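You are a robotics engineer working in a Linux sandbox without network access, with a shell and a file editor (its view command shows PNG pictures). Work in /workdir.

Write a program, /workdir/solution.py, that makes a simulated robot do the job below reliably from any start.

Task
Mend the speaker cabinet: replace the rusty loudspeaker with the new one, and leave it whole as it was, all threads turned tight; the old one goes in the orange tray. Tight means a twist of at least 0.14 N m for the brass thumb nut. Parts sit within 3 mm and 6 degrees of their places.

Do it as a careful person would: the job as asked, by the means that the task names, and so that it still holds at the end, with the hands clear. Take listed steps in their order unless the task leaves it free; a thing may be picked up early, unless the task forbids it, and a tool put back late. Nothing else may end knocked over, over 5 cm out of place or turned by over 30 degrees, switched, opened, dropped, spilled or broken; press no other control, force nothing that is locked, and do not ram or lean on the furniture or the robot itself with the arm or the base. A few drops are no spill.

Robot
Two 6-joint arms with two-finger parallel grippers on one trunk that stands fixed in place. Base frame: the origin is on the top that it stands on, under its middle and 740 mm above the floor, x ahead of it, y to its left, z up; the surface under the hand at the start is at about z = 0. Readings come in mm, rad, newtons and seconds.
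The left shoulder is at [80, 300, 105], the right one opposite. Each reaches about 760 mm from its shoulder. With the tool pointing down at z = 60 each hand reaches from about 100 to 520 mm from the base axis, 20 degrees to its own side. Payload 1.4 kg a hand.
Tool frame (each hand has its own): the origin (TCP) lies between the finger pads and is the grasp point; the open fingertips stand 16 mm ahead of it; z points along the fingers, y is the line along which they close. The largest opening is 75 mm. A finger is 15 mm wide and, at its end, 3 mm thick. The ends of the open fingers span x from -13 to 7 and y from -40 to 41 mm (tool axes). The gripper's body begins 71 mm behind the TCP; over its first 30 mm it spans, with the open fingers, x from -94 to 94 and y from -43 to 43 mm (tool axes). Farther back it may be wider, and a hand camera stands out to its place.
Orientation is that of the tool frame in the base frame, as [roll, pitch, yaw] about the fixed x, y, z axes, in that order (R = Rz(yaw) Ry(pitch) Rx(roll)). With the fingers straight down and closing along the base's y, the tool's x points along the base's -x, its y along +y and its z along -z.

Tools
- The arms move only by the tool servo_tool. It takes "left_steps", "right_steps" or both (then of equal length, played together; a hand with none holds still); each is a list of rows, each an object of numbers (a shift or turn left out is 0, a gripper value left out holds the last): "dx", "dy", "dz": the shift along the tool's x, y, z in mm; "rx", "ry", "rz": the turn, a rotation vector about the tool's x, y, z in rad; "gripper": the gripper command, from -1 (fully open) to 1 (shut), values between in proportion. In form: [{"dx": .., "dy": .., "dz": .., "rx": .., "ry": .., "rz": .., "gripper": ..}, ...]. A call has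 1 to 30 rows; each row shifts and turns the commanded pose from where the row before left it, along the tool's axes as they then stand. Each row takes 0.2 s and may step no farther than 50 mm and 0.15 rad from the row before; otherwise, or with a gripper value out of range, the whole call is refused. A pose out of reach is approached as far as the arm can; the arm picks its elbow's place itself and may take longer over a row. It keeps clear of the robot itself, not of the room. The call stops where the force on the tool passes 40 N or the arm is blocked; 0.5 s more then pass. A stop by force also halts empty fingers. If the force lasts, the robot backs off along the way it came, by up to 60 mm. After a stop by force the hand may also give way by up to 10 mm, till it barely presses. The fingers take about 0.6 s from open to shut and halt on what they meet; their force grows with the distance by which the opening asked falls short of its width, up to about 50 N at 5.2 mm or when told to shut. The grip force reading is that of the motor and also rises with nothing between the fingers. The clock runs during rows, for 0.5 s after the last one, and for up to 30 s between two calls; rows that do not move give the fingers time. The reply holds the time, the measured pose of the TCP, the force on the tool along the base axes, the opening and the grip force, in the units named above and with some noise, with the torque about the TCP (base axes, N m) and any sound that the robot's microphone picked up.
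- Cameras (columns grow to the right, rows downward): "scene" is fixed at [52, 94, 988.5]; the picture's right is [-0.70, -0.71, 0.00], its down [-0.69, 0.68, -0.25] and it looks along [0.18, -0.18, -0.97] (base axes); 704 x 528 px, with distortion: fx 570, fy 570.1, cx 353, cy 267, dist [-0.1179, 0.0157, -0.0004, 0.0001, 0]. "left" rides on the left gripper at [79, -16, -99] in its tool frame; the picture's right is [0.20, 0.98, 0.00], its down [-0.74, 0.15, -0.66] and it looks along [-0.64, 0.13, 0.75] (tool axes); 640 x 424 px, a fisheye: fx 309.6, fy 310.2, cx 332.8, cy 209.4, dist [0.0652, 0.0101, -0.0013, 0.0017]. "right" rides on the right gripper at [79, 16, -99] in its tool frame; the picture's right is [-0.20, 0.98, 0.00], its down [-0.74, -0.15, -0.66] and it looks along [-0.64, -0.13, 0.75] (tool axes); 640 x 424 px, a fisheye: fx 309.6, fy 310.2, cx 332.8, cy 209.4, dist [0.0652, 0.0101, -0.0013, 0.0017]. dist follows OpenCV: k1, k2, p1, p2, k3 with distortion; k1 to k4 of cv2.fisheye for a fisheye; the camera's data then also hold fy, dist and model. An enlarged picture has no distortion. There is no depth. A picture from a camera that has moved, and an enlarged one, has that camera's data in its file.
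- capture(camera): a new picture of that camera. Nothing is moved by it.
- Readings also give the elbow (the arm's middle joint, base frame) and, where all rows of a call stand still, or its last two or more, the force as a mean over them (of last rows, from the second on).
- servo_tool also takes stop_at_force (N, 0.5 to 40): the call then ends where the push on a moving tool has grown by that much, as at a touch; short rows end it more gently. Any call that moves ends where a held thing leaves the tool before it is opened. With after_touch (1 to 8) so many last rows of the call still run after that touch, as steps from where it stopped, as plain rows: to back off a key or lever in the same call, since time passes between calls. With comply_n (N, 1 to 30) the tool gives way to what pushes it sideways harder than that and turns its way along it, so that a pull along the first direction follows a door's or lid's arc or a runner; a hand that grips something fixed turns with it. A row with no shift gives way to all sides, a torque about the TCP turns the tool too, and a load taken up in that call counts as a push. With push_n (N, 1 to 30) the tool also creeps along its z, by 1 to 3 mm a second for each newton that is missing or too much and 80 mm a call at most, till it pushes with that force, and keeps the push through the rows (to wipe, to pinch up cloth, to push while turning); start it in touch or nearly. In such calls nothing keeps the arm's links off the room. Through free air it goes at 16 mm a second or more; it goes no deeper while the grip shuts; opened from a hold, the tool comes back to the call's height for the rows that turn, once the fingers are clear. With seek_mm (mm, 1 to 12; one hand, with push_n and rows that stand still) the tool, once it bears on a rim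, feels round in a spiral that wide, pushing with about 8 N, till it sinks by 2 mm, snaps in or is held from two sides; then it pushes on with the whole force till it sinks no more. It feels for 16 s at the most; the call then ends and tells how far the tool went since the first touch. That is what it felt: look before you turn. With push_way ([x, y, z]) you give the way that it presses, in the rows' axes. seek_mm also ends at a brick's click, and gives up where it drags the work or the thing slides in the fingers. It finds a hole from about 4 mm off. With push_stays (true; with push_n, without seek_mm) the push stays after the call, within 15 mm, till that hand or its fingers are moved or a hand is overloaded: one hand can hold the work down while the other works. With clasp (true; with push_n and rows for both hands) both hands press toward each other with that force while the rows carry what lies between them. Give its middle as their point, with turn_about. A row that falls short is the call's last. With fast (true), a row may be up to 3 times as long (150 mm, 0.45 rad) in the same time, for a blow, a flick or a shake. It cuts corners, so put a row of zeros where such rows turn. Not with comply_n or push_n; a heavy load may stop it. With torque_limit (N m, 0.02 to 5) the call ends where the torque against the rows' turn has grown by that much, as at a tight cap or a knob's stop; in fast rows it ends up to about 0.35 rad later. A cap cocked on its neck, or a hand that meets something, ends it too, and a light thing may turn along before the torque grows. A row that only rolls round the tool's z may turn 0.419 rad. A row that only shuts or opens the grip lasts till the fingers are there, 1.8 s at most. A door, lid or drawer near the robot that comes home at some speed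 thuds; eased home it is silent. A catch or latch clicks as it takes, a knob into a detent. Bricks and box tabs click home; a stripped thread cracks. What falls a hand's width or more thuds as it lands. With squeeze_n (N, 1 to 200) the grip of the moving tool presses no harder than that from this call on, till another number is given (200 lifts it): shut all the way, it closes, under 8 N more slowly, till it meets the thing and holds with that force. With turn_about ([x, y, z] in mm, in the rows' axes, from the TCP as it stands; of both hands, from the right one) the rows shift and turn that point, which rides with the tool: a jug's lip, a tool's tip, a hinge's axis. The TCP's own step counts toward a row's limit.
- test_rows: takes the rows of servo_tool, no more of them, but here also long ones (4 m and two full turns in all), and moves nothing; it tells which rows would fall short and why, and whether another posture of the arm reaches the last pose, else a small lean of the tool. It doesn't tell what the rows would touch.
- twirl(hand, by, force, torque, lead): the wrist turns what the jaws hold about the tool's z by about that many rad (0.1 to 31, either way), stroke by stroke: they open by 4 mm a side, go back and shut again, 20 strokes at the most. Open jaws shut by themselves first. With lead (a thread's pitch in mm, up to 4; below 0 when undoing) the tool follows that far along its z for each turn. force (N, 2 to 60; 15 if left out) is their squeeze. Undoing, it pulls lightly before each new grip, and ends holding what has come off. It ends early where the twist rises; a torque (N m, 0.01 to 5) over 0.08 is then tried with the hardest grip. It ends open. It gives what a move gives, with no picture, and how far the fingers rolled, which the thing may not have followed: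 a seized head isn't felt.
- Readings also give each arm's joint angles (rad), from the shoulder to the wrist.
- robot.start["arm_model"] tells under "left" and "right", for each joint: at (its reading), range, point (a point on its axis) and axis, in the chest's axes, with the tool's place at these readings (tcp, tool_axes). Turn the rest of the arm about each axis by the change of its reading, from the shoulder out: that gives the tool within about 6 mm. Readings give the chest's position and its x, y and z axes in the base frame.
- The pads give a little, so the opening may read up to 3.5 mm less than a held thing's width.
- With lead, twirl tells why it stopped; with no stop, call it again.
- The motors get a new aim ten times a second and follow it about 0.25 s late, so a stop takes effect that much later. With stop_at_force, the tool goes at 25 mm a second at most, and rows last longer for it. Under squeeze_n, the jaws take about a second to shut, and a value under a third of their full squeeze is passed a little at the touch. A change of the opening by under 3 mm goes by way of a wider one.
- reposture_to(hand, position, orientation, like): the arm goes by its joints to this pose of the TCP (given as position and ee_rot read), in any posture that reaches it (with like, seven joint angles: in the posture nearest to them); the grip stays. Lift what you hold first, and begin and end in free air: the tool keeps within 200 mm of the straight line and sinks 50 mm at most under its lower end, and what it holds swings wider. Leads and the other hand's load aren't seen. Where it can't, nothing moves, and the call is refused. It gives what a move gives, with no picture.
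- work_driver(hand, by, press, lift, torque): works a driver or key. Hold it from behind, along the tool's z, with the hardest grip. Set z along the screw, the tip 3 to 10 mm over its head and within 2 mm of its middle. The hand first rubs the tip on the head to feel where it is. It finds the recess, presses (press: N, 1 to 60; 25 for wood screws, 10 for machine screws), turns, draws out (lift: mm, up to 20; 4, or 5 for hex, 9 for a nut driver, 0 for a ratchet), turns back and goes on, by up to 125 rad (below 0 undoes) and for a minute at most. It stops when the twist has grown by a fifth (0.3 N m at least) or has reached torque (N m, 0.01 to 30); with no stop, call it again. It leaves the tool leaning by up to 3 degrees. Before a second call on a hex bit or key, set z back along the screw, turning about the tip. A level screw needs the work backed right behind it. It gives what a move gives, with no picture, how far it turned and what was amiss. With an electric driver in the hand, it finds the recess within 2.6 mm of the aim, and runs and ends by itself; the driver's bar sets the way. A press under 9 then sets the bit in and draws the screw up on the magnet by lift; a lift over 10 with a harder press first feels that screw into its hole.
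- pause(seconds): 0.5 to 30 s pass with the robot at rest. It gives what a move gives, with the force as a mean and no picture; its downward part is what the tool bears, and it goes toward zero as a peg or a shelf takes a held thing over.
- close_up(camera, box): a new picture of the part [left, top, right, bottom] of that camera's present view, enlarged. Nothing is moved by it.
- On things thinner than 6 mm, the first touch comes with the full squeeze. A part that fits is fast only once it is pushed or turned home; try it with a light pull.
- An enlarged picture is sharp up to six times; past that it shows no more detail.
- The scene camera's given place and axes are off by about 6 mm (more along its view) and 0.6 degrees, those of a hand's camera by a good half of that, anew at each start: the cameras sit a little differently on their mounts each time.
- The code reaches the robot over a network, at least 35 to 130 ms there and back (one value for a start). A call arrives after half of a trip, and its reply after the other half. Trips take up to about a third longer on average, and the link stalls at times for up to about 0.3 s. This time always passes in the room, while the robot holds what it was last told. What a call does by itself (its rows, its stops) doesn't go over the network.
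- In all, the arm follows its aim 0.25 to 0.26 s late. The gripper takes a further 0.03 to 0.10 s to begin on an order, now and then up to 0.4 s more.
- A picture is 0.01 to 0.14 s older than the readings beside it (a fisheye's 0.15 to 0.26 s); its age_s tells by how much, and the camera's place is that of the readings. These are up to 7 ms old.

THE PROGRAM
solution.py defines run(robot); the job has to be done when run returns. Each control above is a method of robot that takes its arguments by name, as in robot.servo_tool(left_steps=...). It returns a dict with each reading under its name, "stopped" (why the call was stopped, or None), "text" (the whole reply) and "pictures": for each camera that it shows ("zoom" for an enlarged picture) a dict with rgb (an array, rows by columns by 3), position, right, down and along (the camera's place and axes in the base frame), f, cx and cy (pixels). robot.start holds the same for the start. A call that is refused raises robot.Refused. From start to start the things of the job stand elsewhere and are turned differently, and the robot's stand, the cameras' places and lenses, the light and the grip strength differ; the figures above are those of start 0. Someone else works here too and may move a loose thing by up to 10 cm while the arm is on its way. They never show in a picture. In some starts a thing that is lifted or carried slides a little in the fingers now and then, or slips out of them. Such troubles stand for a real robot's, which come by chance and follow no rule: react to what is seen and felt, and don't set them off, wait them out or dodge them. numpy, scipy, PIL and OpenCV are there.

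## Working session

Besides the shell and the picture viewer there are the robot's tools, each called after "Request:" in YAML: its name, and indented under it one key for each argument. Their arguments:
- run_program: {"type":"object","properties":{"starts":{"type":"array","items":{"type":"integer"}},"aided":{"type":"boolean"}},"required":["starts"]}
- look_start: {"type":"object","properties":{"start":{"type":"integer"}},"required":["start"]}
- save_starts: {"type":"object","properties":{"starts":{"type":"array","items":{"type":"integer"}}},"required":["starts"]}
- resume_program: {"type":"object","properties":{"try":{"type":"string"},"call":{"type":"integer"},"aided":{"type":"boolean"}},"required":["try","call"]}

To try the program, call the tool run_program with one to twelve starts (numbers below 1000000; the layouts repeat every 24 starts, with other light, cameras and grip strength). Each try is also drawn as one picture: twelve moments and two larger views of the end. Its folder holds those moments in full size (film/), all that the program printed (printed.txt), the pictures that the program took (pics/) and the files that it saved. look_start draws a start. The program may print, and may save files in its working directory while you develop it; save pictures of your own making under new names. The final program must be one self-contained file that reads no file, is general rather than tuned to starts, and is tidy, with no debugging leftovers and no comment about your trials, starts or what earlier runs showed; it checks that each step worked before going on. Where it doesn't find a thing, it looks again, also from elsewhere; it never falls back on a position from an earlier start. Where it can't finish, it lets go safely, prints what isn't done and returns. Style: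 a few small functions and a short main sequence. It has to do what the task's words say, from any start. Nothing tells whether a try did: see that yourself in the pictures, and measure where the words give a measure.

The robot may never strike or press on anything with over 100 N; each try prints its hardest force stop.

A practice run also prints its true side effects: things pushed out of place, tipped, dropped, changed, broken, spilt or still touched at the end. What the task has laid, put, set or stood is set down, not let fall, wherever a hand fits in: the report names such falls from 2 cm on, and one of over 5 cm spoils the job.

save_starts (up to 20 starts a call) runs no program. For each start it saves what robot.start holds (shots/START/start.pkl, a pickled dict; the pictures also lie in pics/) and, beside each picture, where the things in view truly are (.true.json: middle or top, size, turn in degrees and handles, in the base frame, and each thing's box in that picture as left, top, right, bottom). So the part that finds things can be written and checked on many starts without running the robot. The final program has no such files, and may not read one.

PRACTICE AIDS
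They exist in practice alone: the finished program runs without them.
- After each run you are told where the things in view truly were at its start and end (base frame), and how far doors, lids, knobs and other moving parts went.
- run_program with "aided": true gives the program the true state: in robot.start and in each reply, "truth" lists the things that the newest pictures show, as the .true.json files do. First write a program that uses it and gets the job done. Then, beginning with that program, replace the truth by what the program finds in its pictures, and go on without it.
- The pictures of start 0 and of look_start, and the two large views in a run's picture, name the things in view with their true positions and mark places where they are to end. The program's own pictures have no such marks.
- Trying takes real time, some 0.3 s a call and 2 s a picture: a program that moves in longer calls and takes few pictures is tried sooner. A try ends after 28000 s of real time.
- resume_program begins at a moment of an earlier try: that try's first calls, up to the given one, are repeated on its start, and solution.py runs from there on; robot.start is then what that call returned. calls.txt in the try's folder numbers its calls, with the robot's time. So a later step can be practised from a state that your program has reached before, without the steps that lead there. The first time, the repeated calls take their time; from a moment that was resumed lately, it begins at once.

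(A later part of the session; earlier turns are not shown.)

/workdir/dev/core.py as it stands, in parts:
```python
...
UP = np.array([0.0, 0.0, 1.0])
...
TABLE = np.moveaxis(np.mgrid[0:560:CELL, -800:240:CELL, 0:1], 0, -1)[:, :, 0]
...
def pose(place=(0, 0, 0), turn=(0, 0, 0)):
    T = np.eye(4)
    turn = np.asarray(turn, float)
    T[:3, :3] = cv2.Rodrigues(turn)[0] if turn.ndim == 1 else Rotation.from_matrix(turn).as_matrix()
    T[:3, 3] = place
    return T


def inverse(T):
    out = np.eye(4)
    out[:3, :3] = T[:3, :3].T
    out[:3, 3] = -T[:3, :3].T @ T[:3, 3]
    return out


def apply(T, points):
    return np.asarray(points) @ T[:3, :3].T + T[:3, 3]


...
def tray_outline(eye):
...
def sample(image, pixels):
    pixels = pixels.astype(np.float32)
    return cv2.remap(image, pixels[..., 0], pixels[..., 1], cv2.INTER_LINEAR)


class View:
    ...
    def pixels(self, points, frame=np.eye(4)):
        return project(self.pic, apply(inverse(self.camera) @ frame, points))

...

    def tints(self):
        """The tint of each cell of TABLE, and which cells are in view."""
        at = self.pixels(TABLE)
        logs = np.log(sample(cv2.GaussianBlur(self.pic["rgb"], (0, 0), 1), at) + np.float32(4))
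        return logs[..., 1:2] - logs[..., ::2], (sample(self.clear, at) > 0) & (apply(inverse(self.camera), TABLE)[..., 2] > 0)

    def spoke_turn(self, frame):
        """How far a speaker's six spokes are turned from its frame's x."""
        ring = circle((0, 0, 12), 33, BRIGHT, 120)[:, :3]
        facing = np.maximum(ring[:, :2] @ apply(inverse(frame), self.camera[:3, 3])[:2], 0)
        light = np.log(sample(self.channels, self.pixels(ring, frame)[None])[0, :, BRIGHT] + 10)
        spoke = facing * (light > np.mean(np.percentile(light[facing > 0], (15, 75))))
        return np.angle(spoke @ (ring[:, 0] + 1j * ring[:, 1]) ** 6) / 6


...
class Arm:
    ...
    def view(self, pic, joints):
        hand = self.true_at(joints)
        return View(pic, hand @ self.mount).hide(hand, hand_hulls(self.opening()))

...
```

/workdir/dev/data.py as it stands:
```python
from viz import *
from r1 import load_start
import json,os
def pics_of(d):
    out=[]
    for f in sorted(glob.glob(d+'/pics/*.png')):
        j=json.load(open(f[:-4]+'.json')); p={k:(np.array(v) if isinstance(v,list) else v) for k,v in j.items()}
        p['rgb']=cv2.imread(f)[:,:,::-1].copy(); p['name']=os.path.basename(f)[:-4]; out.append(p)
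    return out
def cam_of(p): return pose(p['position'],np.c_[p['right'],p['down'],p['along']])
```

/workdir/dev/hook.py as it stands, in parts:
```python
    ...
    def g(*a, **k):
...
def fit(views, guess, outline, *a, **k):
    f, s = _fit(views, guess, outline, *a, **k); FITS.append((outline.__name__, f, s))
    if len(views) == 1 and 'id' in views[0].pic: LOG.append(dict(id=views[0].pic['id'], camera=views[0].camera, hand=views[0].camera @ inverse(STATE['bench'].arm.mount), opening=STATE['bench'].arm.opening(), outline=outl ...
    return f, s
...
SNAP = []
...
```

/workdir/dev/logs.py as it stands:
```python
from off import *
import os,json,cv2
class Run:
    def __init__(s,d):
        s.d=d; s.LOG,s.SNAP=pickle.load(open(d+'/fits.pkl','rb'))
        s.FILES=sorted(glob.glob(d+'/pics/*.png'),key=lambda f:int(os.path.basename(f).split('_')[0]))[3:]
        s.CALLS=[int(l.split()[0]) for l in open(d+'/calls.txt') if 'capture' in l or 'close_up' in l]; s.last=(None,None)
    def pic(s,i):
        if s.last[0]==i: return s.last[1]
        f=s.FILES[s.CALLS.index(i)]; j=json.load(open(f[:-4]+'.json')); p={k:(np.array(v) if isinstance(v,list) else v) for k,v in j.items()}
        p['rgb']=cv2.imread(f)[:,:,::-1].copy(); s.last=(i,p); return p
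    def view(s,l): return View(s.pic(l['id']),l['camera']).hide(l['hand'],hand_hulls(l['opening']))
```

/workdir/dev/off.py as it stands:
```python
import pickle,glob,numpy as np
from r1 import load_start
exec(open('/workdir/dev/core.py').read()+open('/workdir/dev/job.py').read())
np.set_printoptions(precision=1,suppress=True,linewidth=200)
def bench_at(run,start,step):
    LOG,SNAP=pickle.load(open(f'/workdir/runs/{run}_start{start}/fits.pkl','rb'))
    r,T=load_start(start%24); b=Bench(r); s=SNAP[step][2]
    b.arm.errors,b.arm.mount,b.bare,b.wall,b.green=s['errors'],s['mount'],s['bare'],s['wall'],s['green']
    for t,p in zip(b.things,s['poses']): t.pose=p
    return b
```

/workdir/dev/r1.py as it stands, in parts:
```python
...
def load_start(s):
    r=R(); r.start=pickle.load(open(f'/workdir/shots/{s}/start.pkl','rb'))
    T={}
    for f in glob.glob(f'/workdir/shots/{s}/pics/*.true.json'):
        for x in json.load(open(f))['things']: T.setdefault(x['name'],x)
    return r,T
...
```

```bash
cd /workdir; awk '/find tray/,/=====/' runs/026_start27/trace.txt | head -30 | cut -c1-200; echo; awk '/235.7  182/,/===== take_off nut 60/' runs/026_start38/trace.txt | head -40| cut -c1-220; echo; awk '/===== bring new/,/===== bring bar/' runs/026_start45/trace.txt | tail -45 | cut -c1-220
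```

```text
  37.3   27   > find tray
  40.6   30    < travel [ 265.3 -347.6  150.   166.9] = None [-1.29  1.27 -1.47] 
  40.6   31    < spot tray  260 =  [0.0, 0.0, 1.0] None 
  42.4   32    < travel [ 223.7 -347.4  150.   163.8] = None [-0.78 -0.6   0.29] 
  42.4   33    < spot tray  260 =  [0.04, 0.0, 1.0, 0.78] None 
  45.3   34    < travel [ 279.7 -231.9  150.  -162.8] = None [ 2.1   0.48 -0.21] 
  45.3   35    < spot cabinet  0 =  [0.83, 0.83] [ 246.4 -111.9   -1.1  -86.5] true [246.0, -111.0, 36.0] -86.0 tilt 0
  45.3   35    < spot tray  260 =  [0.2, 0.06, 0.6, 0.48, 0.65, 0.49] None 
  48.0   36    < travel [ 203.  -119.7  150.  -128.4] = None [-1.9   0.22  0.61] 
  48.0   37    < spot cabinet  0 =  [0.87, 0.87] [ 247.6 -112.1   -0.5  -86.4] true [246.0, -111.0, 36.0] -86.0 tilt 0
  48.0   37    < spot tray  260 =  [0.17, 0.01, 0.82, 0.75, 0.98, 0.49] [301.8 111.1  -0.    0. ] 
  51.1   38    < travel [ 291.4   38.8  115.  -124.3] = None [-3.37 -0.16 -1.67] 
  51.1   39    < spot tray  150 =  [0.49, 0.49, 0.76, 0.84, 0.67, 0.64] [271.9 260.2  -0.3 -89.9] true [285.0, 97.0, 13.0] -90.0 tilt 0
  53.1   40    < travel [ 263.1   56.1  115.  -119.7] = None [3.17 0.9  2.47] 
  53.1   41    < spot tray  150 =  [0.77, 0.77, 0.77, 0.69, 0.78, 0.64] [274.2 260.1   0.5 -90.2] true [285.0, 97.0, 13.0] -90.0 tilt 0
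  53.1   41  < survey = None wall -440.0 green [0.13 0.19]
  53.1   41  ===== take_off nut -60.0

 235.7  182   * ['stopped in row 4 (right hand): the held thing left the tool; the commanded pose is now the measured one'] [-0.3, -0.5, -1.0]
 238.3  182  ! put the thumb nut slipped out of the fingers
 238.3  182  > find nut
 241.1  184   > hunt nut
 243.0  185    < travel [ 114.4 -179.2  115.  -107.7] = None [ 0.72 -0.76  0.16] 
 244.7  187    < travel [ 114.4 -129.2  115.  -107.7] = None [-0.32  2.93  1.3 ] 
 244.7  188    askew [186, 188] ['[ 116. -128.   -1.] 5 0.90', '[ 116. -128.   -1.] 6 0.90'] cpu 6.9
 244.7  189    askew [189] ['[ 115. -130.    1.] 1 0.99', '[ 115. -130.    1.] 1 0.98'] cpu 1.0
 244.7  190    askew [190] ['[ 168. -137.   74.] 91 0.62', '[ 215. -124.   33.] 91 0.57'] cpu 1.1
 244.7  191    askew [191] ['[ 207. -114.   17.] 87 0.52', '[ 211. -127.   23.] 88 0.49'] cpu 0.9
 244.7  191   < hunt nut = True [ 114.5 -129.6    0.    -0.2] tilt 0 astray False true [117.0, -129.0, 7.0] 177.0 tilt 0
 244.7  191  < parking nut = Place[ 116.  -128.     0.   -84.7] 
 244.7  191  > find nut
 258.1  194   < travel [ 114.5 -129.6  115.  -107.8] = None [ 0.25 -1.23 -0.34] 
 258.1  195   < spot nut  150 =  [1.0, 1.0] [ 115.3 -129.1   -0.    -0.2] true [117.0, -129.0, 7.0] 177.0 tilt 0
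 258.1  195  < choose_grasp nut Place[ 116.  -128.     0.   -84.7] = [  0.    0.   17.5 -90. ] lean 0.00 room 23
 258.1  195  > pick nut [  0.    0.   17.5 -90. ]
 262.1  197   < travel [ 115.3 -129.1   17.5  -90.2] = None [ 0.03 -0.79 -0.94] 
 262.1  198   < spot nut  =  [1.0, 1.0] [ 114.8 -129.5   -0.    -0.2] true [117.0, -129.0, 7.0] 177.0 tilt 0
 265.3  200    < spot nut  =  [0.85, 0.85] [ 115.1 -128.6    0.    -0.2] true [117.0, -129.0, 7.0] 177.0 tilt 0
 265.3  200   < line_up nut [  0.    0.   37.5 -90. ] 2 = None [ 0.84  1.15 -1.84  0.2   0.04 -0.19]
 266.9  202    < spot nut  =  [0.94, 0.94] [ 115.  -129.2   -0.    -0.2] true [117.0, -129.0, 7.0] 177.0 tilt 0
 266.9  202   < line_up nut [  0.    0.   17.5 -90. ] 1 = None [ 0.51 -0.52  0.5   0.17  0.05 -0.19]
 271.9  205  < pick nut [  0.    0.   17.5 -90. ] = None F [0.6, -0.4, -0.4] Mz -0.03 w 20.8 
 271.9  205  > put Place[ 116.  -128.     0.   -84.7]
 273.7  207   < check_hold =  [0.86] [-0.52 -0.28 17.29] tilt [ 0.42 -0.04]
 273.7  207   < choose_goal Place[ 116.  -128.     0.   -84.7] =  [ 116.  -128.     0.     5.3] tilt 0.00 room 24
 275.1  208   < travel [ 115.7 -128.4   17.3  -84.5] = None [ 0.69 -0.32 -0.44] 
 275.1  210   < check_hold =  [0.82] [-0.69 -0.32 17.5 ] tilt [ 0.6  -0.04]
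 284.8  217   lower [ 0.8 -0.4 11.7]1.4 [0.7 0.1 9.6]-0.2 [ 0.3 -0.5  6.8]0.8 [ 0.1 -0.8  3.2]1.2 [-0.9  0.4  0.6]0.5 [-0.   0.2 -1.3]9.4
 284.8  217   > let_go
 288.7  222  < spot nut  =  [0.87, 0.85] [ 116.3 -128.4    0.     5.3] true [118.0, -129.0, 7.0] -177.0 tilt 0
 288.7  222  ===== take_off nut 60.0

 552.8  449   < line_up new [  0.   0.  37. 180.] 1 = None [ 0.15  0.21 -0.76 -0.03 -0.1   0.4 ]
 557.6  452  < pick new [  0.   0.  37. 180.] = None F [-2.5, 0.0, -2.4] Mz 0.01 w 43.0 
 557.6  452  > put Place[ 0.   0.  12.1  0. ]
 559.3  454   < check_hold =  [0.61] [-0.88 -0.08 36.36] tilt [ 0.99 -0.03]
 559.3  454   < choose_goal Place[ 0.   0.  12.1  0. ] =  [  0.    0.   12.1 180. ] tilt 0.00 room 23
 563.6  455   < travel [306.4 -98.5  49.8 -86.7] = None [ 1.95 -1.99 -0.33] 
 563.6  456   < spot cabinet  =  [0.78, 0.78] [305.3 -97.    0.9 -86.2] true [304.0, -98.0, 36.0] -86.0 tilt 0
 563.6  457   < check_hold =  [0.75] [-0.23 -0.12 35.78] tilt [0.73 0.09]
 564.6  459    < spot cabinet  =  [0.84, 0.84] [305.4 -95.8   1.  -86.2] true [304.0, -98.0, 36.0] -86.0 tilt 0
 564.6  459   < line_up cabinet [ -0.2  -0.1 114.8  -0.4] 2 = None [ 1.21  0.78  0.14 -0.04 -0.32  0.14]
 567.6  461    < spot cabinet  =  [0.9, 0.9] [306.2 -95.4   0.2 -86.3] true [304.0, -98.0, 36.0] -86.0 tilt 0
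 568.4  463    < spot cabinet  =  [0.89, 0.89] [304.9 -94.9   1.1 -86.1] true [304.0, -98.0, 36.0] -86.0 tilt 0
 569.3  465    < spot cabinet  =  [0.9, 0.9] [305.  -94.2   1.  -86.1] true [304.0, -98.0, 36.0] -86.0 tilt 0
 570.2  467    < spot cabinet  =  [0.88, 0.88] [305.  -94.3   1.1 -86.1] true [304.0, -98.0, 36.0] -86.0 tilt 0
 570.2  467   < line_up cabinet [-0.2 -0.1 56.9 -0.4] 0.8 = None [-0.4   0.31  0.52  0.01  0.1   0.22]
 573.1  470   lower [0.4 0.1 7.4]-2.4 [ 0.  -0.1  4.4]6.8 [ 0.  -2.3  1.8]9.7
 573.1  471   < spot cabinet  0 =  [0.83, 0.83] [304.8 -94.5  -0.1 -86.3] true [304.0, -98.0, 36.0] -86.0 tilt 0
 574.4  473   < check_hold =  [0.73] [-2.61 -0.17 36.16] tilt [5.6  0.19]
 577.5  475    < spot cabinet  =  [0.82, 0.82] [303.9 -96.9   1.3 -86. ] true [304.0, -98.0, 36.0] -86.0 tilt 0
 578.3  477    < spot cabinet  =  [0.82, 0.82] [304.8 -98.3   1.  -86.4] true [304.0, -98.0, 36.0] -86.0 tilt 0
 579.2  479    < spot cabinet  =  [0.81, 0.81] [305.1 -98.7   1.3 -86.2] true [304.0, -98.0, 36.0] -86.0 tilt 0
 579.2  479   < line_up cabinet [ -0.9  -0.  115.2  -0.4] 2 = None [-0.11 -0.41  0.15  0.12 -0.22  0.3 ]
 582.2  481    < spot cabinet  =  [0.9, 0.85] [305.5 -96.9   0.9 -86.4] true [304.0, -98.0, 36.0] -86.0 tilt 0
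 583.1  483    < spot cabinet  =  [0.86, 0.86] [305.3 -95.6   0.8 -86.2] true [304.0, -98.0, 36.0] -86.0 tilt 0
 584.0  485    < spot cabinet  =  [0.84, 0.84] [304.3 -95.2   1.3 -86. ] true [304.0, -98.0, 36.0] -86.0 tilt 0
 584.8  487    < spot cabinet  =  [0.86, 0.86] [304.1 -95.6   1.2 -86.1] true [304.0, -98.0, 36.0] -86.0 tilt 0
 585.7  489    < spot cabinet  =  [0.88, 0.88] [304.2 -95.9   1.2 -86.1] true [304.0, -98.0, 36.0] -86.0 tilt 0
 586.6  491    < spot cabinet  =  [0.86, 0.86] [304.2 -97.2   1.4 -86.1] true [304.0, -98.0, 36.0] -86.0 tilt 0
 587.5  493    < spot cabinet  =  [0.86, 0.86] [305.1 -96.1   1.9 -86.1] true [304.0, -98.0, 36.0] -86.0 tilt 0
 588.3  495    < spot cabinet  =  [0.87, 0.87] [304.8 -96.4   1.6 -86.2] true [304.0, -98.0, 36.0] -86.0 tilt 0
 588.3  495   < line_up cabinet [-0.9 -0.  57.3 -0.4] 0.8 = None [ 0.85  0.41  0.13  0.2   0.03 -0.1 ]
 593.2  500   lower [ 1.4 -0.1  7.3]-0.5 [ 0.4 -0.1  4. ]4.8 [-0.5 -2.1  0.5]1.2 [ 0.  -1.1 -1.6]5.1 [ 0.2 -1.2 -2.7]16.1
 593.2  501   < spot cabinet  0 =  [0.9, 0.9] [304.8 -94.7  -0.5 -86.4] true [303.0, -98.0, 36.0] -86.0 tilt 0
 593.2  501   > let_go
 597.8  506  < spot cabinet  =  [0.73, 0.65] [304.4 -97.6   0.  -86. ] true [303.0, -98.0, 36.0] -86.0 tilt 0
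 597.8  507  < spot new  =  [0.94, 0.94] [ 305.  -100.2   13.    91.2] true [304.0, -98.0, 30.0] -28.0 tilt 0
 597.8  507  > find new
 600.2  509   > hunt new
 602.8  510    < travel [ 305.  -150.2  115.  -140.8] = None [ 1.88  0.25 -0.91] 
 602.8  511    < spot cabinet  0 =  [0.91, 0.91] [305.3 -99.6  -0.4 -86.1] true [303.0, -98.0, 36.0] -86.0 tilt 0
 604.5  512    < travel [ 305.  -100.2  115.  -140.8] = None [-0.2  -0.99  0.31] 
 604.5  513    < spot cabinet  0 =  [0.88, 0.88] [305.  -99.4  -0.  -86.2] true [303.0, -98.0, 36.0] -86.0 tilt 0
 604.5  513    askew [511, 513] ['[306. -99.  11.] 1 0.89', '[306. -99.  11.] 1 0.88'] cpu 5.0
 604.5  513   < hunt new = True [305.6 -98.5  12.1 -90.8] tilt 0 astray False true [304.0, -98.0, 30.0] -28.0 tilt 0
 604.5  513  ===== bring bar Place[ 0.   0.  49.3  0. ]
```

```bash
cd /workdir/dev; cat fv.py; python3 fv.py 026_start27 37,39,41,409 640
```

```text
"""fv.py RUN id[:k],id[:k] [W] [crop] : overlay logged fits"""
import sys
from data import *
d=sorted(glob.glob('/workdir/runs/%s*'%sys.argv[1]))[0]
LOG,SNAP=pickle.load(open(d+'/fits.pkl','rb'))
FILES=sorted(glob.glob(d+'/pics/*.png'),key=lambda f:int(os.path.basename(f).split('_')[0]))[3:]
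CALLS=[int(l.split()[0]) for l in open(d+'/calls.txt') if 'capture' in l or 'close_up' in l]
def pic_of(d,i):
    f=FILES[CALLS.index(i)]; j=json.load(open(f[:-4]+'.json')); p={k:(np.array(v) if isinstance(v,list) else v) for k,v in j.items()}
    p['rgb']=cv2.imread(f)[:,:,::-1].copy(); return p
ims=[]
for a in sys.argv[2].split(','):
    i=int(a.split(':')[0]); i=max(c for c in CALLS if c<=i); L=[l for l in LOG if l['id']==i]
    if not L: ims.append(pic_of(d,i)['rgb'][:,:,::-1]); continue
    l=L[int(a.split(':')[1])] if ':' in a else max(L,key=lambda l:l['score'])
    v=View(pic_of(d,i),l['camera']).hide(l['hand'],hand_hulls(l['opening'])); o=globals()[l['outline']]
    print(i,[(x['outline'][:3],round(x['score'],2),x['frame'][:3,3].round(1).tolist()) for x in L][:6])
    if len(sys.argv)>4:
        im=draw(v,l['frame'],o,s=4); c=np.int32(v.pixels(np.array([[0,0,6.]]),l['frame'])[0]*4); r=int(sys.argv[4])*4
        im=np.pad(im,((r,r),(r,r),(0,0)))[c[1]:c[1]+2*r,c[0]:c[0]+2*r].copy()
    else: im=draw(v,l['frame'],o)
    cv2.putText(im,a,(5,18),0,.6,(255,255,0),1); ims.append(im)
W=int(sys.argv[3]) if len(sys.argv)>3 else 640
sheet(ims,max(1,1920//W),W)
37 [('cab', np.float64(0.87), [247.6, -112.1, -0.5]), ('cab', np.float64(0.87), [247.6, -112.1, -0.5]), ('tra', np.float64(0.17), [204.3, -106.5, 0.4]), ('tra', np.float64(0.01), [205.0, -121.8, -0.0]), ('tra', np.float64(0.82), [286.1, 95.3, -0.1]), ('tra', np.float64(0.75), [236.9, -84.2, 2.3])]
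39 [('tra', np.float64(0.49), [301.0, 110.2, -0.0]), ('tra', np.float64(0.49), [301.0, 110.2, -0.0]), ('tra', np.float64(0.76), [284.9, 94.3, 0.4]), ('tra', np.float64(0.84), [271.9, 260.2, -0.3]), ('tra', np.float64(0.67), [311.9, 260.0, -0.2]), ('tra', np.float64(0.64), [284.9, 76.1, 0.2])]
41 [('tra', np.float64(0.77), [274.2, 260.1, 0.5]), ('tra', np.float64(0.77), [274.2, 260.1, 0.5]), ('tra', np.float64(0.77), [274.2, 260.1, 0.5]), ('tra', np.float64(0.69), [274.2, 237.8, 0.8]), ('tra', np.float64(0.78), [274.3, 282.5, 0.4]), ('tra', np.float64(0.64), [258.2, 276.9, -0.2])]
409 [('tra', np.float64(0.74), [262.5, 262.6, 1.0]), ('tra', np.float32(0.58), [274.2, 262.0, 1.5])]
```

View /workdir/v/b.png

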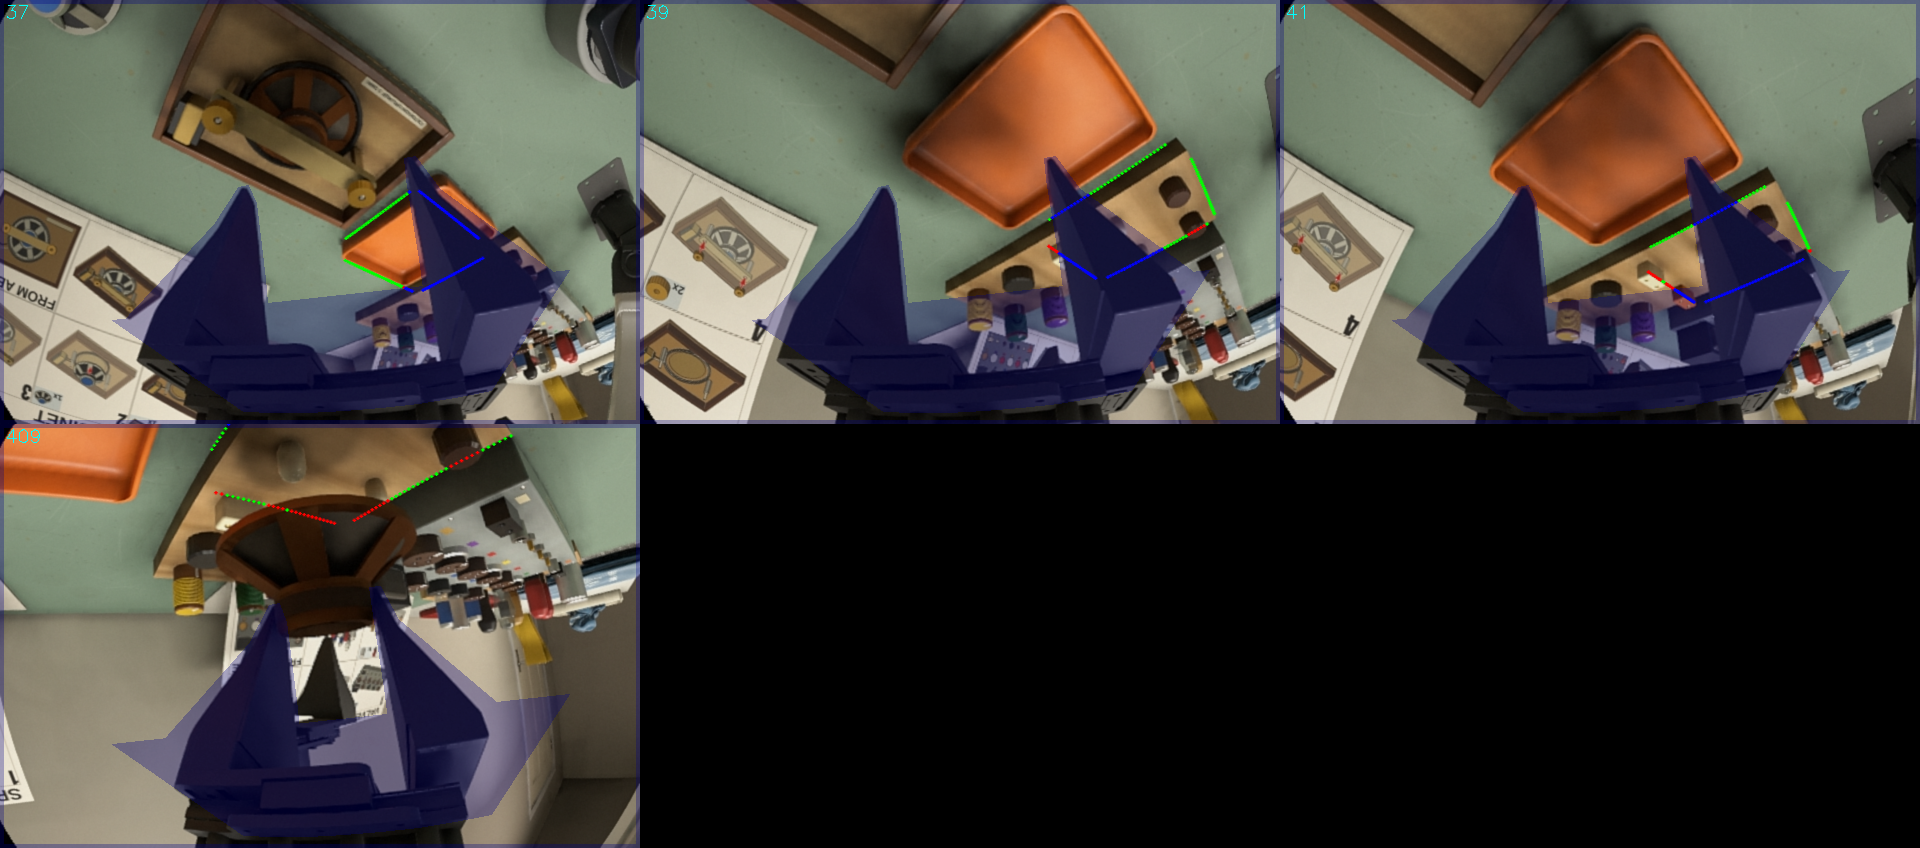

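```bash
cd /workdir/dev; python3 fv.py 026_start27 39:2,37:4 960; grep -h "spot tray" ../runs/026_*/trace.txt | grep true | cut -c1-130 | awk 'NR%3==0' | head -50
```

```text
39 [('tra', np.float64(0.49), [301.0, 110.2, -0.0]), ('tra', np.float64(0.49), [301.0, 110.2, -0.0]), ('tra', np.float64(0.76), [284.9, 94.3, 0.4]), ('tra', np.float64(0.84), [271.9, 260.2, -0.3]), ('tra', np.float64(0.67), [311.9, 260.0, -0.2]), ('tra', np.float64(0.64), [284.9, 76.1, 0.2])]
37 [('cab', np.float64(0.87), [247.6, -112.1, -0.5]), ('cab', np.float64(0.87), [247.6, -112.1, -0.5]), ('tra', np.float64(0.17), [204.3, -106.5, 0.4]), ('tra', np.float64(0.01), [205.0, -121.8, -0.0]), ('tra', np.float64(0.82), [286.1, 95.3, -0.1]), ('tra', np.float64(0.75), [236.9, -84.2, 2.3])]
 519.1  406    < spot tray  =  [1.0, 1.0] [283.3  93.7   1.3  90.6] true [285.0, 97.0, 13.0] -90.0 tilt 0
 528.5  416   < spot tray  0 =  [1.0, 1.0] [282.9  94.3   0.3  90.9] true [285.0, 97.0, 13.0] -90.0 tilt 0
  53.2   37    < spot tray  150 =  [1.0, 1.0] [ 287.4 -148.7    0.7   89.5] true [285.0, -153.0, 13.0] -90.0 tilt 0
 498.1  401    < spot tray  =  [1.0, 1.0] [ 287.9 -149.7    0.5   89.5] true [285.0, -153.0, 13.0] -90.0 tilt 0
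  51.1   39    < spot tray  150 =  [0.49, 0.49, 0.76, 0.84, 0.67, 0.64] [271.9 260.2  -0.3 -89.9] true [285.0, 97.0, 13.0] -90.0 t
 543.9  433   < spot tray  =  [1.0, 1.0] [285.   96.1   3.1 -90.2] true [285.0, 97.0, 13.0] -90.0 tilt 0
 553.8  444   < spot tray  0 =  [1.0, 1.0] [283.3  98.    1.5 -89.8] true [285.0, 97.0, 12.0] -90.0 tilt 0
  56.6   41    < spot tray  150 =  [0.91, 0.91] [285.6  96.    0.7 -89.9] true [285.0, 97.0, 13.0] -90.0 tilt 0
 549.3  410    < spot tray  =  [1.0, 1.0] [288.   97.4   0.2 -90. ] true [285.0, 97.0, 13.0] -90.0 tilt 0
  48.7   35    < spot tray  260 =  [0.04, 0.03, 1.0, 0.74, 0.67, 0.68] [ 235.4 -153.8    1.7   90.2] true [235.0, -153.0, 13.0] -9
 535.4  432    < spot tray  =  [1.0, 1.0] [ 235.5 -153.6    1.4   90.3] true [235.0, -153.0, 13.0] -90.0 tilt 0
 549.2  446  < spot tray  =  [1.0, 1.0] [ 234.6 -152.9    3.2   90. ] true [235.0, -153.0, 13.0] -90.0 tilt 0
 516.6  407   < spot tray  =  [1.0, 1.0] [ 284.2 -105.3    1.2   89.9] true [285.0, -103.0, 13.0] -90.0 tilt 0
 525.6  418   < spot tray  0 =  [1.0, 1.0] [ 284.7 -102.7    0.1   90.4] true [285.0, -103.0, 12.0] -90.0 tilt 0
  54.8   39    < spot tray  150 =  [1.0, 1.0] [ 285.1 -103.2    0.5   90.4] true [285.0, -103.0, 13.0] -90.0 tilt 0
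 537.6  405    < spot tray  =  [1.0, 1.0] [ 282.9 -103.2    0.9   90.5] true [285.0, -103.0, 13.0] -90.0 tilt 0
 550.4  417  < spot tray  =  [1.0, 1.0] [ 283.8 -102.9    1.3   90.5] true [285.0, -103.0, 13.0] -90.0 tilt 0
 559.9  441    < spot tray  =  [1.0, 1.0] [283.   96.6   2.4  90.7] true [285.0, 97.0, 13.0] -90.0 tilt 0
 574.1  454  < spot tray  =  [1.0, 1.0] [282.3  96.5   0.1  90.9] true [285.0, 97.0, 13.0] -90.0 tilt 0
 502.1  413    < spot tray  =  [1.0, 1.0] [282.9  96.3   2.4  90.3] true [285.0, 97.0, 13.0] -90.0 tilt 0
 510.9  423   < spot tray  0 =  [0.99, 0.99] [281.1  97.6   2.   90.7] true [285.0, 97.0, 13.0] -90.0 tilt 0
 517.3  411   < spot tray  =  [1.0, 1.0] [287.8  95.7   1.9  89.7] true [285.0, 97.0, 13.0] -90.0 tilt 0
 522.4  418    < spot tray  =  [1.0, 0.88] [286.8  98.    2.2  90.1] true [285.0, 97.0, 13.0] -90.0 tilt 0
 529.3  428   < spot tray  0 =  [0.99, 0.99] [285.4  98.2  -0.2  90.3] true [285.0, 97.0, 12.0] -90.0 tilt 0
 494.5  379   < spot tray  =  [0.95, 0.95] [282.2  93.1  -1.6  90.8] true [285.0, 97.0, 13.0] -90.0 tilt 0
 497.7  386    < spot tray  =  [0.93, 0.93] [283.   93.2  -0.8  90.7] true [285.0, 97.0, 13.0] -90.0 tilt 0
 514.4  403  < spot tray  =  [1.0, 1.0] [281.5  94.    2.1  90.6] true [285.0, 97.0, 13.0] -90.0 tilt 0
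```

View /workdir/v/b.png

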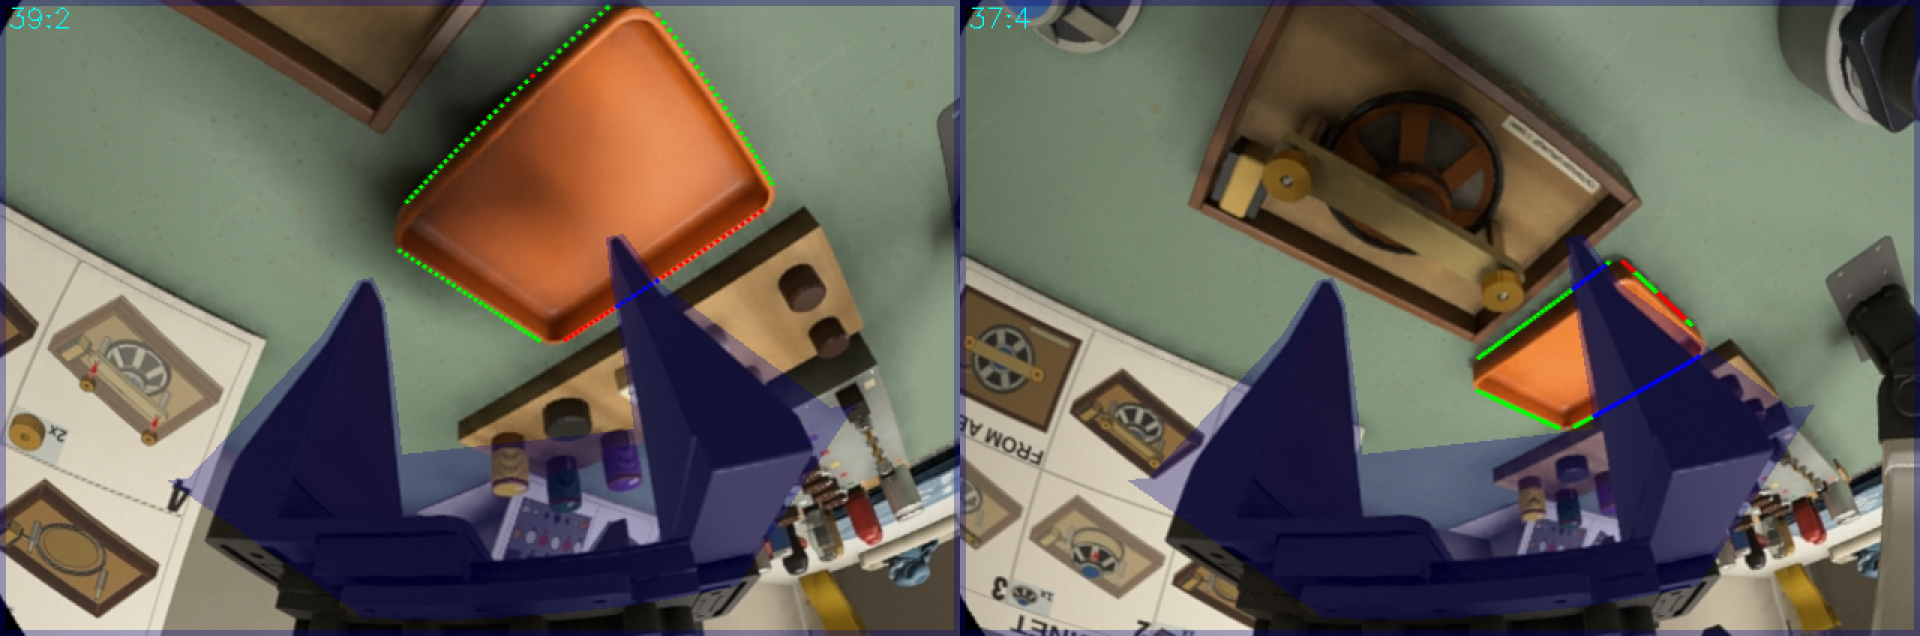

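```bash
cd /workdir/dev; python3 - <<'E'
s=open('core.py').read()
old=s[s.index('    def tints(self):'):s.index('    def spoke_turn')]
new='''    def tints(self, points=TABLE):
        """The tint at each point of a grid, and which of them are in view."""
        at = self.pixels(points)
        logs = np.log(sample(cv2.GaussianBlur(self.pic["rgb"], (0, 0), 1), at) + np.float32(4))
        return logs[..., 1:2] - logs[..., ::2], (sample(self.clear, at) > 0) & (apply(inverse(self.camera), points)[..., 2] > 0)

'''
s=s.replace(old,new); open('core.py','w').write(s)
E
cat > o11.py <<'E'
from logs import *
for d in sorted(glob.glob('/workdir/runs/026_start*')+glob.glob('/workdir/runs/024_start*')):
    R=Run(d); green=R.SNAP[1][2]['green']; s=int(d.split('start')[-1]); r,T=load_start(s%24)
    tray=[l for l in R.LOG if l['outline']=='tray_outline']; final=R.SNAP[1][2]['poses'][1][:2,3] if s!=27 else np.array([285,97])
    tr,fa=[],[]
    for l in tray:
        if l['score']<.5: continue
        v=R.view(l); P=apply(l['frame'],tray_outline(100*UP)[None,:,:3]*(0.85,0.85,0.5))
        t,sh=v.tints(P); x=(green[0]-t[...,0])[sh]
        if len(x)==0: continue
        (tr if np.linalg.norm(l['frame'][:2,3]-final)<10 else fa).append((round(float(np.percentile(x,25)),2),round(float(l['score']),2),round(sh.mean(),2),l['frame'][:2,3].round().tolist()))
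    print(d[-11:],green.round(2),'true min',min(tr)[:3],'false',[f for f in sorted(fa,reverse=True) if np.linalg.norm(f[3]-final)>60][:3])
E
timeout 500 python3 o11.py | sed 's/np.float64//g'
```

```text
024_start11 [0.1 0.2] true min (0.5, 1.0, (0.9)) false [(0.41, 0.74, (1.0), [362.0, -385.0]), (0.39, 0.85, (0.94), [378.0, -295.0]), (0.36, 1.0, (0.62), [362.0, -379.0])]
024_start13 [0.1 0.2] true min (0.48, 1.0, (0.87)) false [(0.37, 1.0, (0.4), [310.0, -340.0]), (0.37, 0.74, (0.89), [314.0, -258.0]), (0.36, 0.53, (1.0), [316.0, -347.0])]
024_start15 [0.1 0.2] true min (0.44, 0.83, (0.8)) false [(0.36, 0.78, (0.54), [275.0, -141.0]), (0.33, 0.91, (0.38), [263.0, -166.0]), (0.33, 0.51, (0.89), [277.0, -116.0])]
024_start16 [0.1 0.2] true min (0.68, 0.89, (0.97)) false [(0.38, 1.0, (0.4), [230.0, -143.0]), (0.33, 0.59, (0.94), [198.0, -72.0]), (0.32, 1.0, (0.36), [219.0, -163.0])]
024_start19 [0.2 0.2] true min (0.48, 1.0, (0.9)) false [(0.38, 0.7, (0.72), [274.0, -249.0]), (0.34, 0.64, (0.58), [289.0, -301.0]), (0.33, 0.7, (0.83), [287.0, -323.0])]
024_start20 [0.1 0.2] true min (0.69, 0.8, (1.0)) false [(0.36, 1.0, (0.41), [334.0, -227.0]), (0.32, 0.74, (1.0), [334.0, -233.0]), (0.31, 0.94, (0.69), [348.0, -213.0])]
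024_start23 [0.1 0.2] true min (0.57, 1.0, (0.81)) false [(0.4, 0.67, (0.98), [306.0, -51.0]), (0.39, 0.82, (0.89), [310.0, -54.0]), (0.35, 0.77, (0.92), [321.0, -141.0])]
/024_start3 [0.1 0.2] true min (0.45, 1.0, (0.8)) false [(0.38, 1.0, (0.47), [262.0, -139.0]), (0.31, 0.75, (1.0), [235.0, -84.0]), (0.28, 0.62, (0.86), [263.0, -135.0])]
/024_start4 [0.1 0.2] true min (0.57, 0.55, (0.76)) false [(0.34, 0.64, (0.67), [413.0, -77.0]), (0.33, 0.87, (0.8), [412.0, -164.0]), (0.33, 0.71, (0.73), [412.0, -106.0])]
/024_start6 [0.1 0.2] true min (0.62, 1.0, (0.82)) false [(0.39, 1.0, (0.45), [252.0, -137.0]), (0.33, 0.69, (0.71), [253.0, -133.0]), (0.32, 0.66, (0.64), [240.0, -152.0])]
/024_start8 [0.  0.2] true min (0.62, 1.0, (0.96)) false [(0.44, 0.85, (0.81), [384.0, -352.0]), (0.4, 0.78, (0.87), [394.0, -265.0]), (0.37, 1.0, (0.44), [383.0, -344.0])]
/024_start9 [0.  0.3] true min (0.44, 0.94, (0.85)) false [(0.34, 0.97, (0.64), [322.0, -394.0]), (0.34, 0.56, (0.95), [326.0, -394.0]), (0.33, 0.55, (0.65), [418.0, 23.0])]
026_start24 [0.1 0.2] true min (0.64, 1.0, (0.77)) false [(0.4, 1.0, (0.41), [307.0, -128.0]), (0.36, 0.79, (0.98), [281.0, -60.0]), (0.34, 0.74, (0.94), [300.0, -146.0])]
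026_start25 [0.1 0.2] true min (0.49, 1.0, (0.91)) false [(0.36, 0.56, (0.94), [335.0, -393.0]), (0.35, 0.91, (0.7), [329.0, -393.0]), (0.35, 0.79, (0.9), [276.0, 14.0])]
026_start27 [0.1 0.2] true min (0.71, 0.76, (0.95)) false [(0.39, 1.0, (0.49), [262.0, -140.0]), (0.39, 0.58, (0.6), [274.0, 262.0]), (0.38, 1.0, (0.41), [262.0, -140.0])]
026_start28 [0.1 0.2] true min (0.65, 0.69, (0.82)) false [(0.34, 0.7, (0.61), [413.0, -76.0]), (0.32, 0.99, (0.7), [413.0, -165.0]), (0.32, 0.72, (0.74), [412.0, -104.0])]
026_start30 [0.1 0.2] true min (0.65, 1.0, (0.78)) false [(0.35, 0.66, (0.56), [312.0, 261.0]), (0.33, 0.79, (0.48), [272.0, 260.0]), (0.32, 1.0, (0.43), [252.0, -128.0])]
026_start31 [0.2 0.1] true min (0.53, 1.0, (0.89)) false [(0.35, 0.64, (0.85), [263.0, -409.0]), (0.34, 1.0, (0.57), [264.0, -407.0]), (0.34, 0.74, (0.65), [263.0, -336.0])]
026_start35 [0.1 0.2] true min (0.55, 1.0, (0.85)) false [(0.42, 0.76, (1.0), [362.0, -385.0]), (0.4, 0.85, (0.89), [377.0, -295.0]), (0.36, 1.0, (0.62), [362.0, -379.0])]
026_start37 [0.1 0.2] true min (0.53, 1.0, (0.88)) false [(0.37, 1.0, (0.38), [310.0, -340.0]), (0.37, 0.76, (1.0), [311.0, -345.0]), (0.37, 0.75, (0.93), [315.0, -258.0])]
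026_start38 [0.1 0.2] true min (0.49, 1.0, (0.82)) false [(0.32, 0.65, (0.83), [257.0, -127.0]), (0.32, 0.55, (0.93), [250.0, -144.0]), (0.32, 0.52, (0.9), [254.0, -100.0])]
026_start39 [0.1 0.2] true min (0.64, 1.0, (0.85)) false [(0.41, 0.74, (0.6), [276.0, -137.0]), (0.34, 0.95, (0.41), [262.0, -164.0]), (0.33, 0.77, (0.4), [254.0, -182.0])]
026_start45 [0.1 0.1] true min (0.49, 1.0, (0.81)) false [(0.38, 0.75, (0.86), [304.0, -53.0]), (0.36, 1.0, (0.44), [322.0, -127.0]), (0.34, 0.78, (0.92), [310.0, -141.0])]
026_start47 [0.1 0.2] true min (0.44, 0.96, (0.83)) false [(0.37, 0.77, (0.84), [312.0, -55.0]), (0.34, 0.77, (0.92), [322.0, -143.0]), (0.31, 0.69, (0.91), [319.0, -140.0])]
```

```bash
cd /workdir/dev; sed -i 's/np.percentile(x,25)/np.median(x)/; s/\[:3\])$/[:2])/' o11.py; timeout 500 python3 o11.py | sed 's/np.float64//g'
```

```text
024_start11 [0.1 0.2] true min (0.64, 1.0, (0.9)) false [(0.5, 0.74, (1.0), [362.0, -385.0]), (0.49, 0.85, (0.94), [378.0, -295.0])]
024_start13 [0.1 0.2] true min (0.63, 1.0, (0.87)) false [(0.47, 0.61, (0.74), [327.0, -271.0]), (0.43, 0.53, (1.0), [316.0, -347.0])]
024_start15 [0.1 0.2] true min (0.6, 0.83, (0.8)) false [(0.46, 0.51, (0.89), [277.0, -116.0]), (0.41, 0.78, (0.54), [275.0, -141.0])]
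024_start16 [0.1 0.2] true min (0.75, 0.89, (0.97)) false [(0.46, 1.0, (0.4), [230.0, -143.0]), (0.43, 0.61, (0.6), [222.0, -112.0])]
024_start19 [0.2 0.2] true min (0.63, 1.0, (0.9)) false [(0.47, 0.66, (0.52), [290.0, -262.0]), (0.44, 0.7, (0.83), [287.0, -323.0])]
024_start20 [0.1 0.2] true min (0.79, 1.0, (0.84)) false [(0.39, 1.0, (0.41), [334.0, -227.0]), (0.39, 0.71, (0.52), [306.0, -230.0])]
024_start23 [0.1 0.2] true min (0.66, 1.0, (0.81)) false [(0.5, 0.82, (0.89), [310.0, -54.0]), (0.48, 0.67, (0.98), [306.0, -51.0])]
/024_start3 [0.1 0.2] true min (0.65, 1.0, (0.8)) false [(0.43, 1.0, (0.47), [262.0, -139.0]), (0.37, 0.75, (1.0), [235.0, -84.0])]
/024_start4 [0.1 0.2] true min (0.65, 0.55, (0.76)) false [(0.39, 0.64, (0.67), [413.0, -77.0]), (0.38, 0.87, (0.8), [412.0, -164.0])]
/024_start6 [0.1 0.2] true min (0.67, 1.0, (0.82)) false [(0.43, 1.0, (0.45), [252.0, -137.0]), (0.38, 0.66, (0.64), [240.0, -152.0])]
/024_start8 [0.  0.2] true min (0.66, 1.0, (0.91)) false [(0.52, 0.85, (0.81), [384.0, -352.0]), (0.44, 0.78, (0.87), [394.0, -265.0])]
/024_start9 [0.  0.3] true min (0.61, 0.94, (0.85)) false [(0.42, 0.63, (0.72), [308.0, -306.0]), (0.41, 0.56, (0.95), [326.0, -394.0])]
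026_start24 [0.1 0.2] true min (0.68, 1.0, (0.77)) false [(0.48, 0.79, (0.98), [281.0, -60.0]), (0.45, 1.0, (0.41), [307.0, -128.0])]
026_start25 [0.1 0.2] true min (0.66, 1.0, (0.91)) false [(0.46, 0.73, (0.81), [325.0, -305.0]), (0.4, 0.78, (1.0), [317.0, -324.0])]
026_start27 [0.1 0.2] true min (0.76, 0.76, (0.95)) false [(0.45, 1.0, (0.49), [262.0, -140.0]), (0.45, 1.0, (0.41), [262.0, -140.0])]
026_start28 [0.1 0.2] true min (0.67, 0.69, (0.82)) false [(0.43, 0.7, (0.61), [413.0, -76.0]), (0.37, 0.9, (0.79), [412.0, -164.0])]
026_start30 [0.1 0.2] true min (0.69, 1.0, (0.78)) false [(0.45, 1.0, (0.43), [252.0, -128.0]), (0.38, 0.66, (0.65), [240.0, -152.0])]
026_start31 [0.2 0.1] true min (0.63, 1.0, (0.89)) false [(0.44, 0.56, (0.6), [263.0, -341.0]), (0.42, 1.0, (0.57), [264.0, -407.0])]
026_start35 [0.1 0.2] true min (0.65, 1.0, (0.85)) false [(0.49, 0.85, (0.89), [377.0, -295.0]), (0.49, 0.76, (1.0), [362.0, -385.0])]
026_start37 [0.1 0.2] true min (0.65, 0.96, (0.9)) false [(0.49, 0.62, (0.69), [326.0, -272.0]), (0.45, 0.76, (1.0), [311.0, -345.0])]
026_start38 [0.1 0.2] true min (0.64, 1.0, (0.82)) false [(0.4, 0.65, (0.83), [257.0, -127.0]), (0.39, 0.99, (0.4), [255.0, -119.0])]
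026_start39 [0.1 0.2] true min (0.68, 1.0, (0.85)) false [(0.47, 0.51, (0.98), [278.0, -118.0]), (0.43, 0.74, (0.6), [276.0, -137.0])]
026_start45 [0.1 0.1] true min (0.65, 1.0, (0.81)) false [(0.49, 0.75, (0.86), [304.0, -53.0]), (0.41, 1.0, (0.44), [322.0, -127.0])]
026_start47 [0.1 0.2] true min (0.61, 0.96, (0.83)) false [(0.48, 0.77, (0.84), [312.0, -55.0]), (0.37, 0.77, (0.92), [322.0, -143.0])]
```

```bash
cd /workdir/dev; cat > o12.py <<'E'
from logs import *
for d in sorted(glob.glob('/workdir/runs/026_start*')+glob.glob('/workdir/runs/024_start*')):
    R=Run(d); green=R.SNAP[1][2]['green']; s=int(d.split('start')[-1])
    tray=[l for l in R.LOG if l['outline']=='tray_outline']; final=R.SNAP[1][2]['poses'][1][:2,3] if s!=27 else np.array([285,97])
    out=[]
    for l in tray:
        if np.linalg.norm(l['frame'][:2,3]-final)<8 and l['score']<.9:
            v=R.view(l); g=l['guess']
            f,sc=fit([v],g,tray_outline,[5,5,2.5,.02,.02,.05],14,pose(turn=g[:3,:3].T))
            out.append((l['id'],round(float(l['score']),2),round(float(sc),2),round(float(np.degrees(np.arccos(f[2,2]))),1),round(float(f[2,3]),1)))
    print(d[-11:],out[:8])
E
timeout 500 python3 o12.py | sed 's/np.float64//g'
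```

```text
024_start11 []
024_start13 [(33, 0.65, 0.87, 2.6, -2.1)]
024_start15 [(403, 0.83, 0.73, 0.2, 4.5), (406, 0.81, 0.69, 0.3, 3.4), (410, 0.85, 1.0, 0.5, 4.0)]
024_start16 [(45, 0.89, 0.89, 0.4, -0.7)]
024_start19 []
024_start20 [(33, 0.8, 0.8, 0.3, -0.0)]
024_start23 [(35, 0.88, 0.88, 0.1, -0.6)]
/024_start3 [(37, 0.9, 0.9, 0.4, -1.0)]
/024_start4 [(417, 0.55, 0.64, 0.4, 5.6), (424, 0.55, 0.63, 0.5, 4.5), (428, 0.88, 0.61, 0.5, 3.9), (431, 0.88, 0.64, 0.5, 3.5)]
/024_start6 [(35, 0.86, 0.85, 0.2, 1.5)]
/024_start8 [(33, 0.67, 0.98, 2.6, -0.4)]
/024_start9 []
026_start24 [(37, 0.83, 0.8, 0.2, 0.7)]
026_start25 []
026_start27 [(37, 0.82, 0.89, 1.0, -0.8), (39, 0.76, 0.88, 1.7, -1.1)]
026_start28 [(47, 0.72, 0.96, 0.1, 0.8), (436, 0.69, 0.64, 0.6, 5.1), (436, 0.69, 0.64, 0.6, 5.1), (438, 0.68, 1.0, 0.5, 3.9)]
026_start30 []
026_start31 []
026_start35 []
026_start37 [(35, 0.65, 0.86, 2.2, -1.5)]
026_start38 [(37, 0.85, 0.85, 0.4, 0.4)]
026_start39 [(39, 0.79, 1.0, 1.4, 2.6), (39, 0.79, 1.0, 1.4, 2.6)]
026_start45 [(45, 0.84, 0.84, 0.8, 0.1), (47, 0.68, 1.0, 0.8, 0.7), (416, 0.84, 1.0, 0.2, 1.7), (418, 0.88, 1.0, 0.3, 2.3)]
026_start47 [(37, 0.85, 0.85, 0.3, -0.3)]
```

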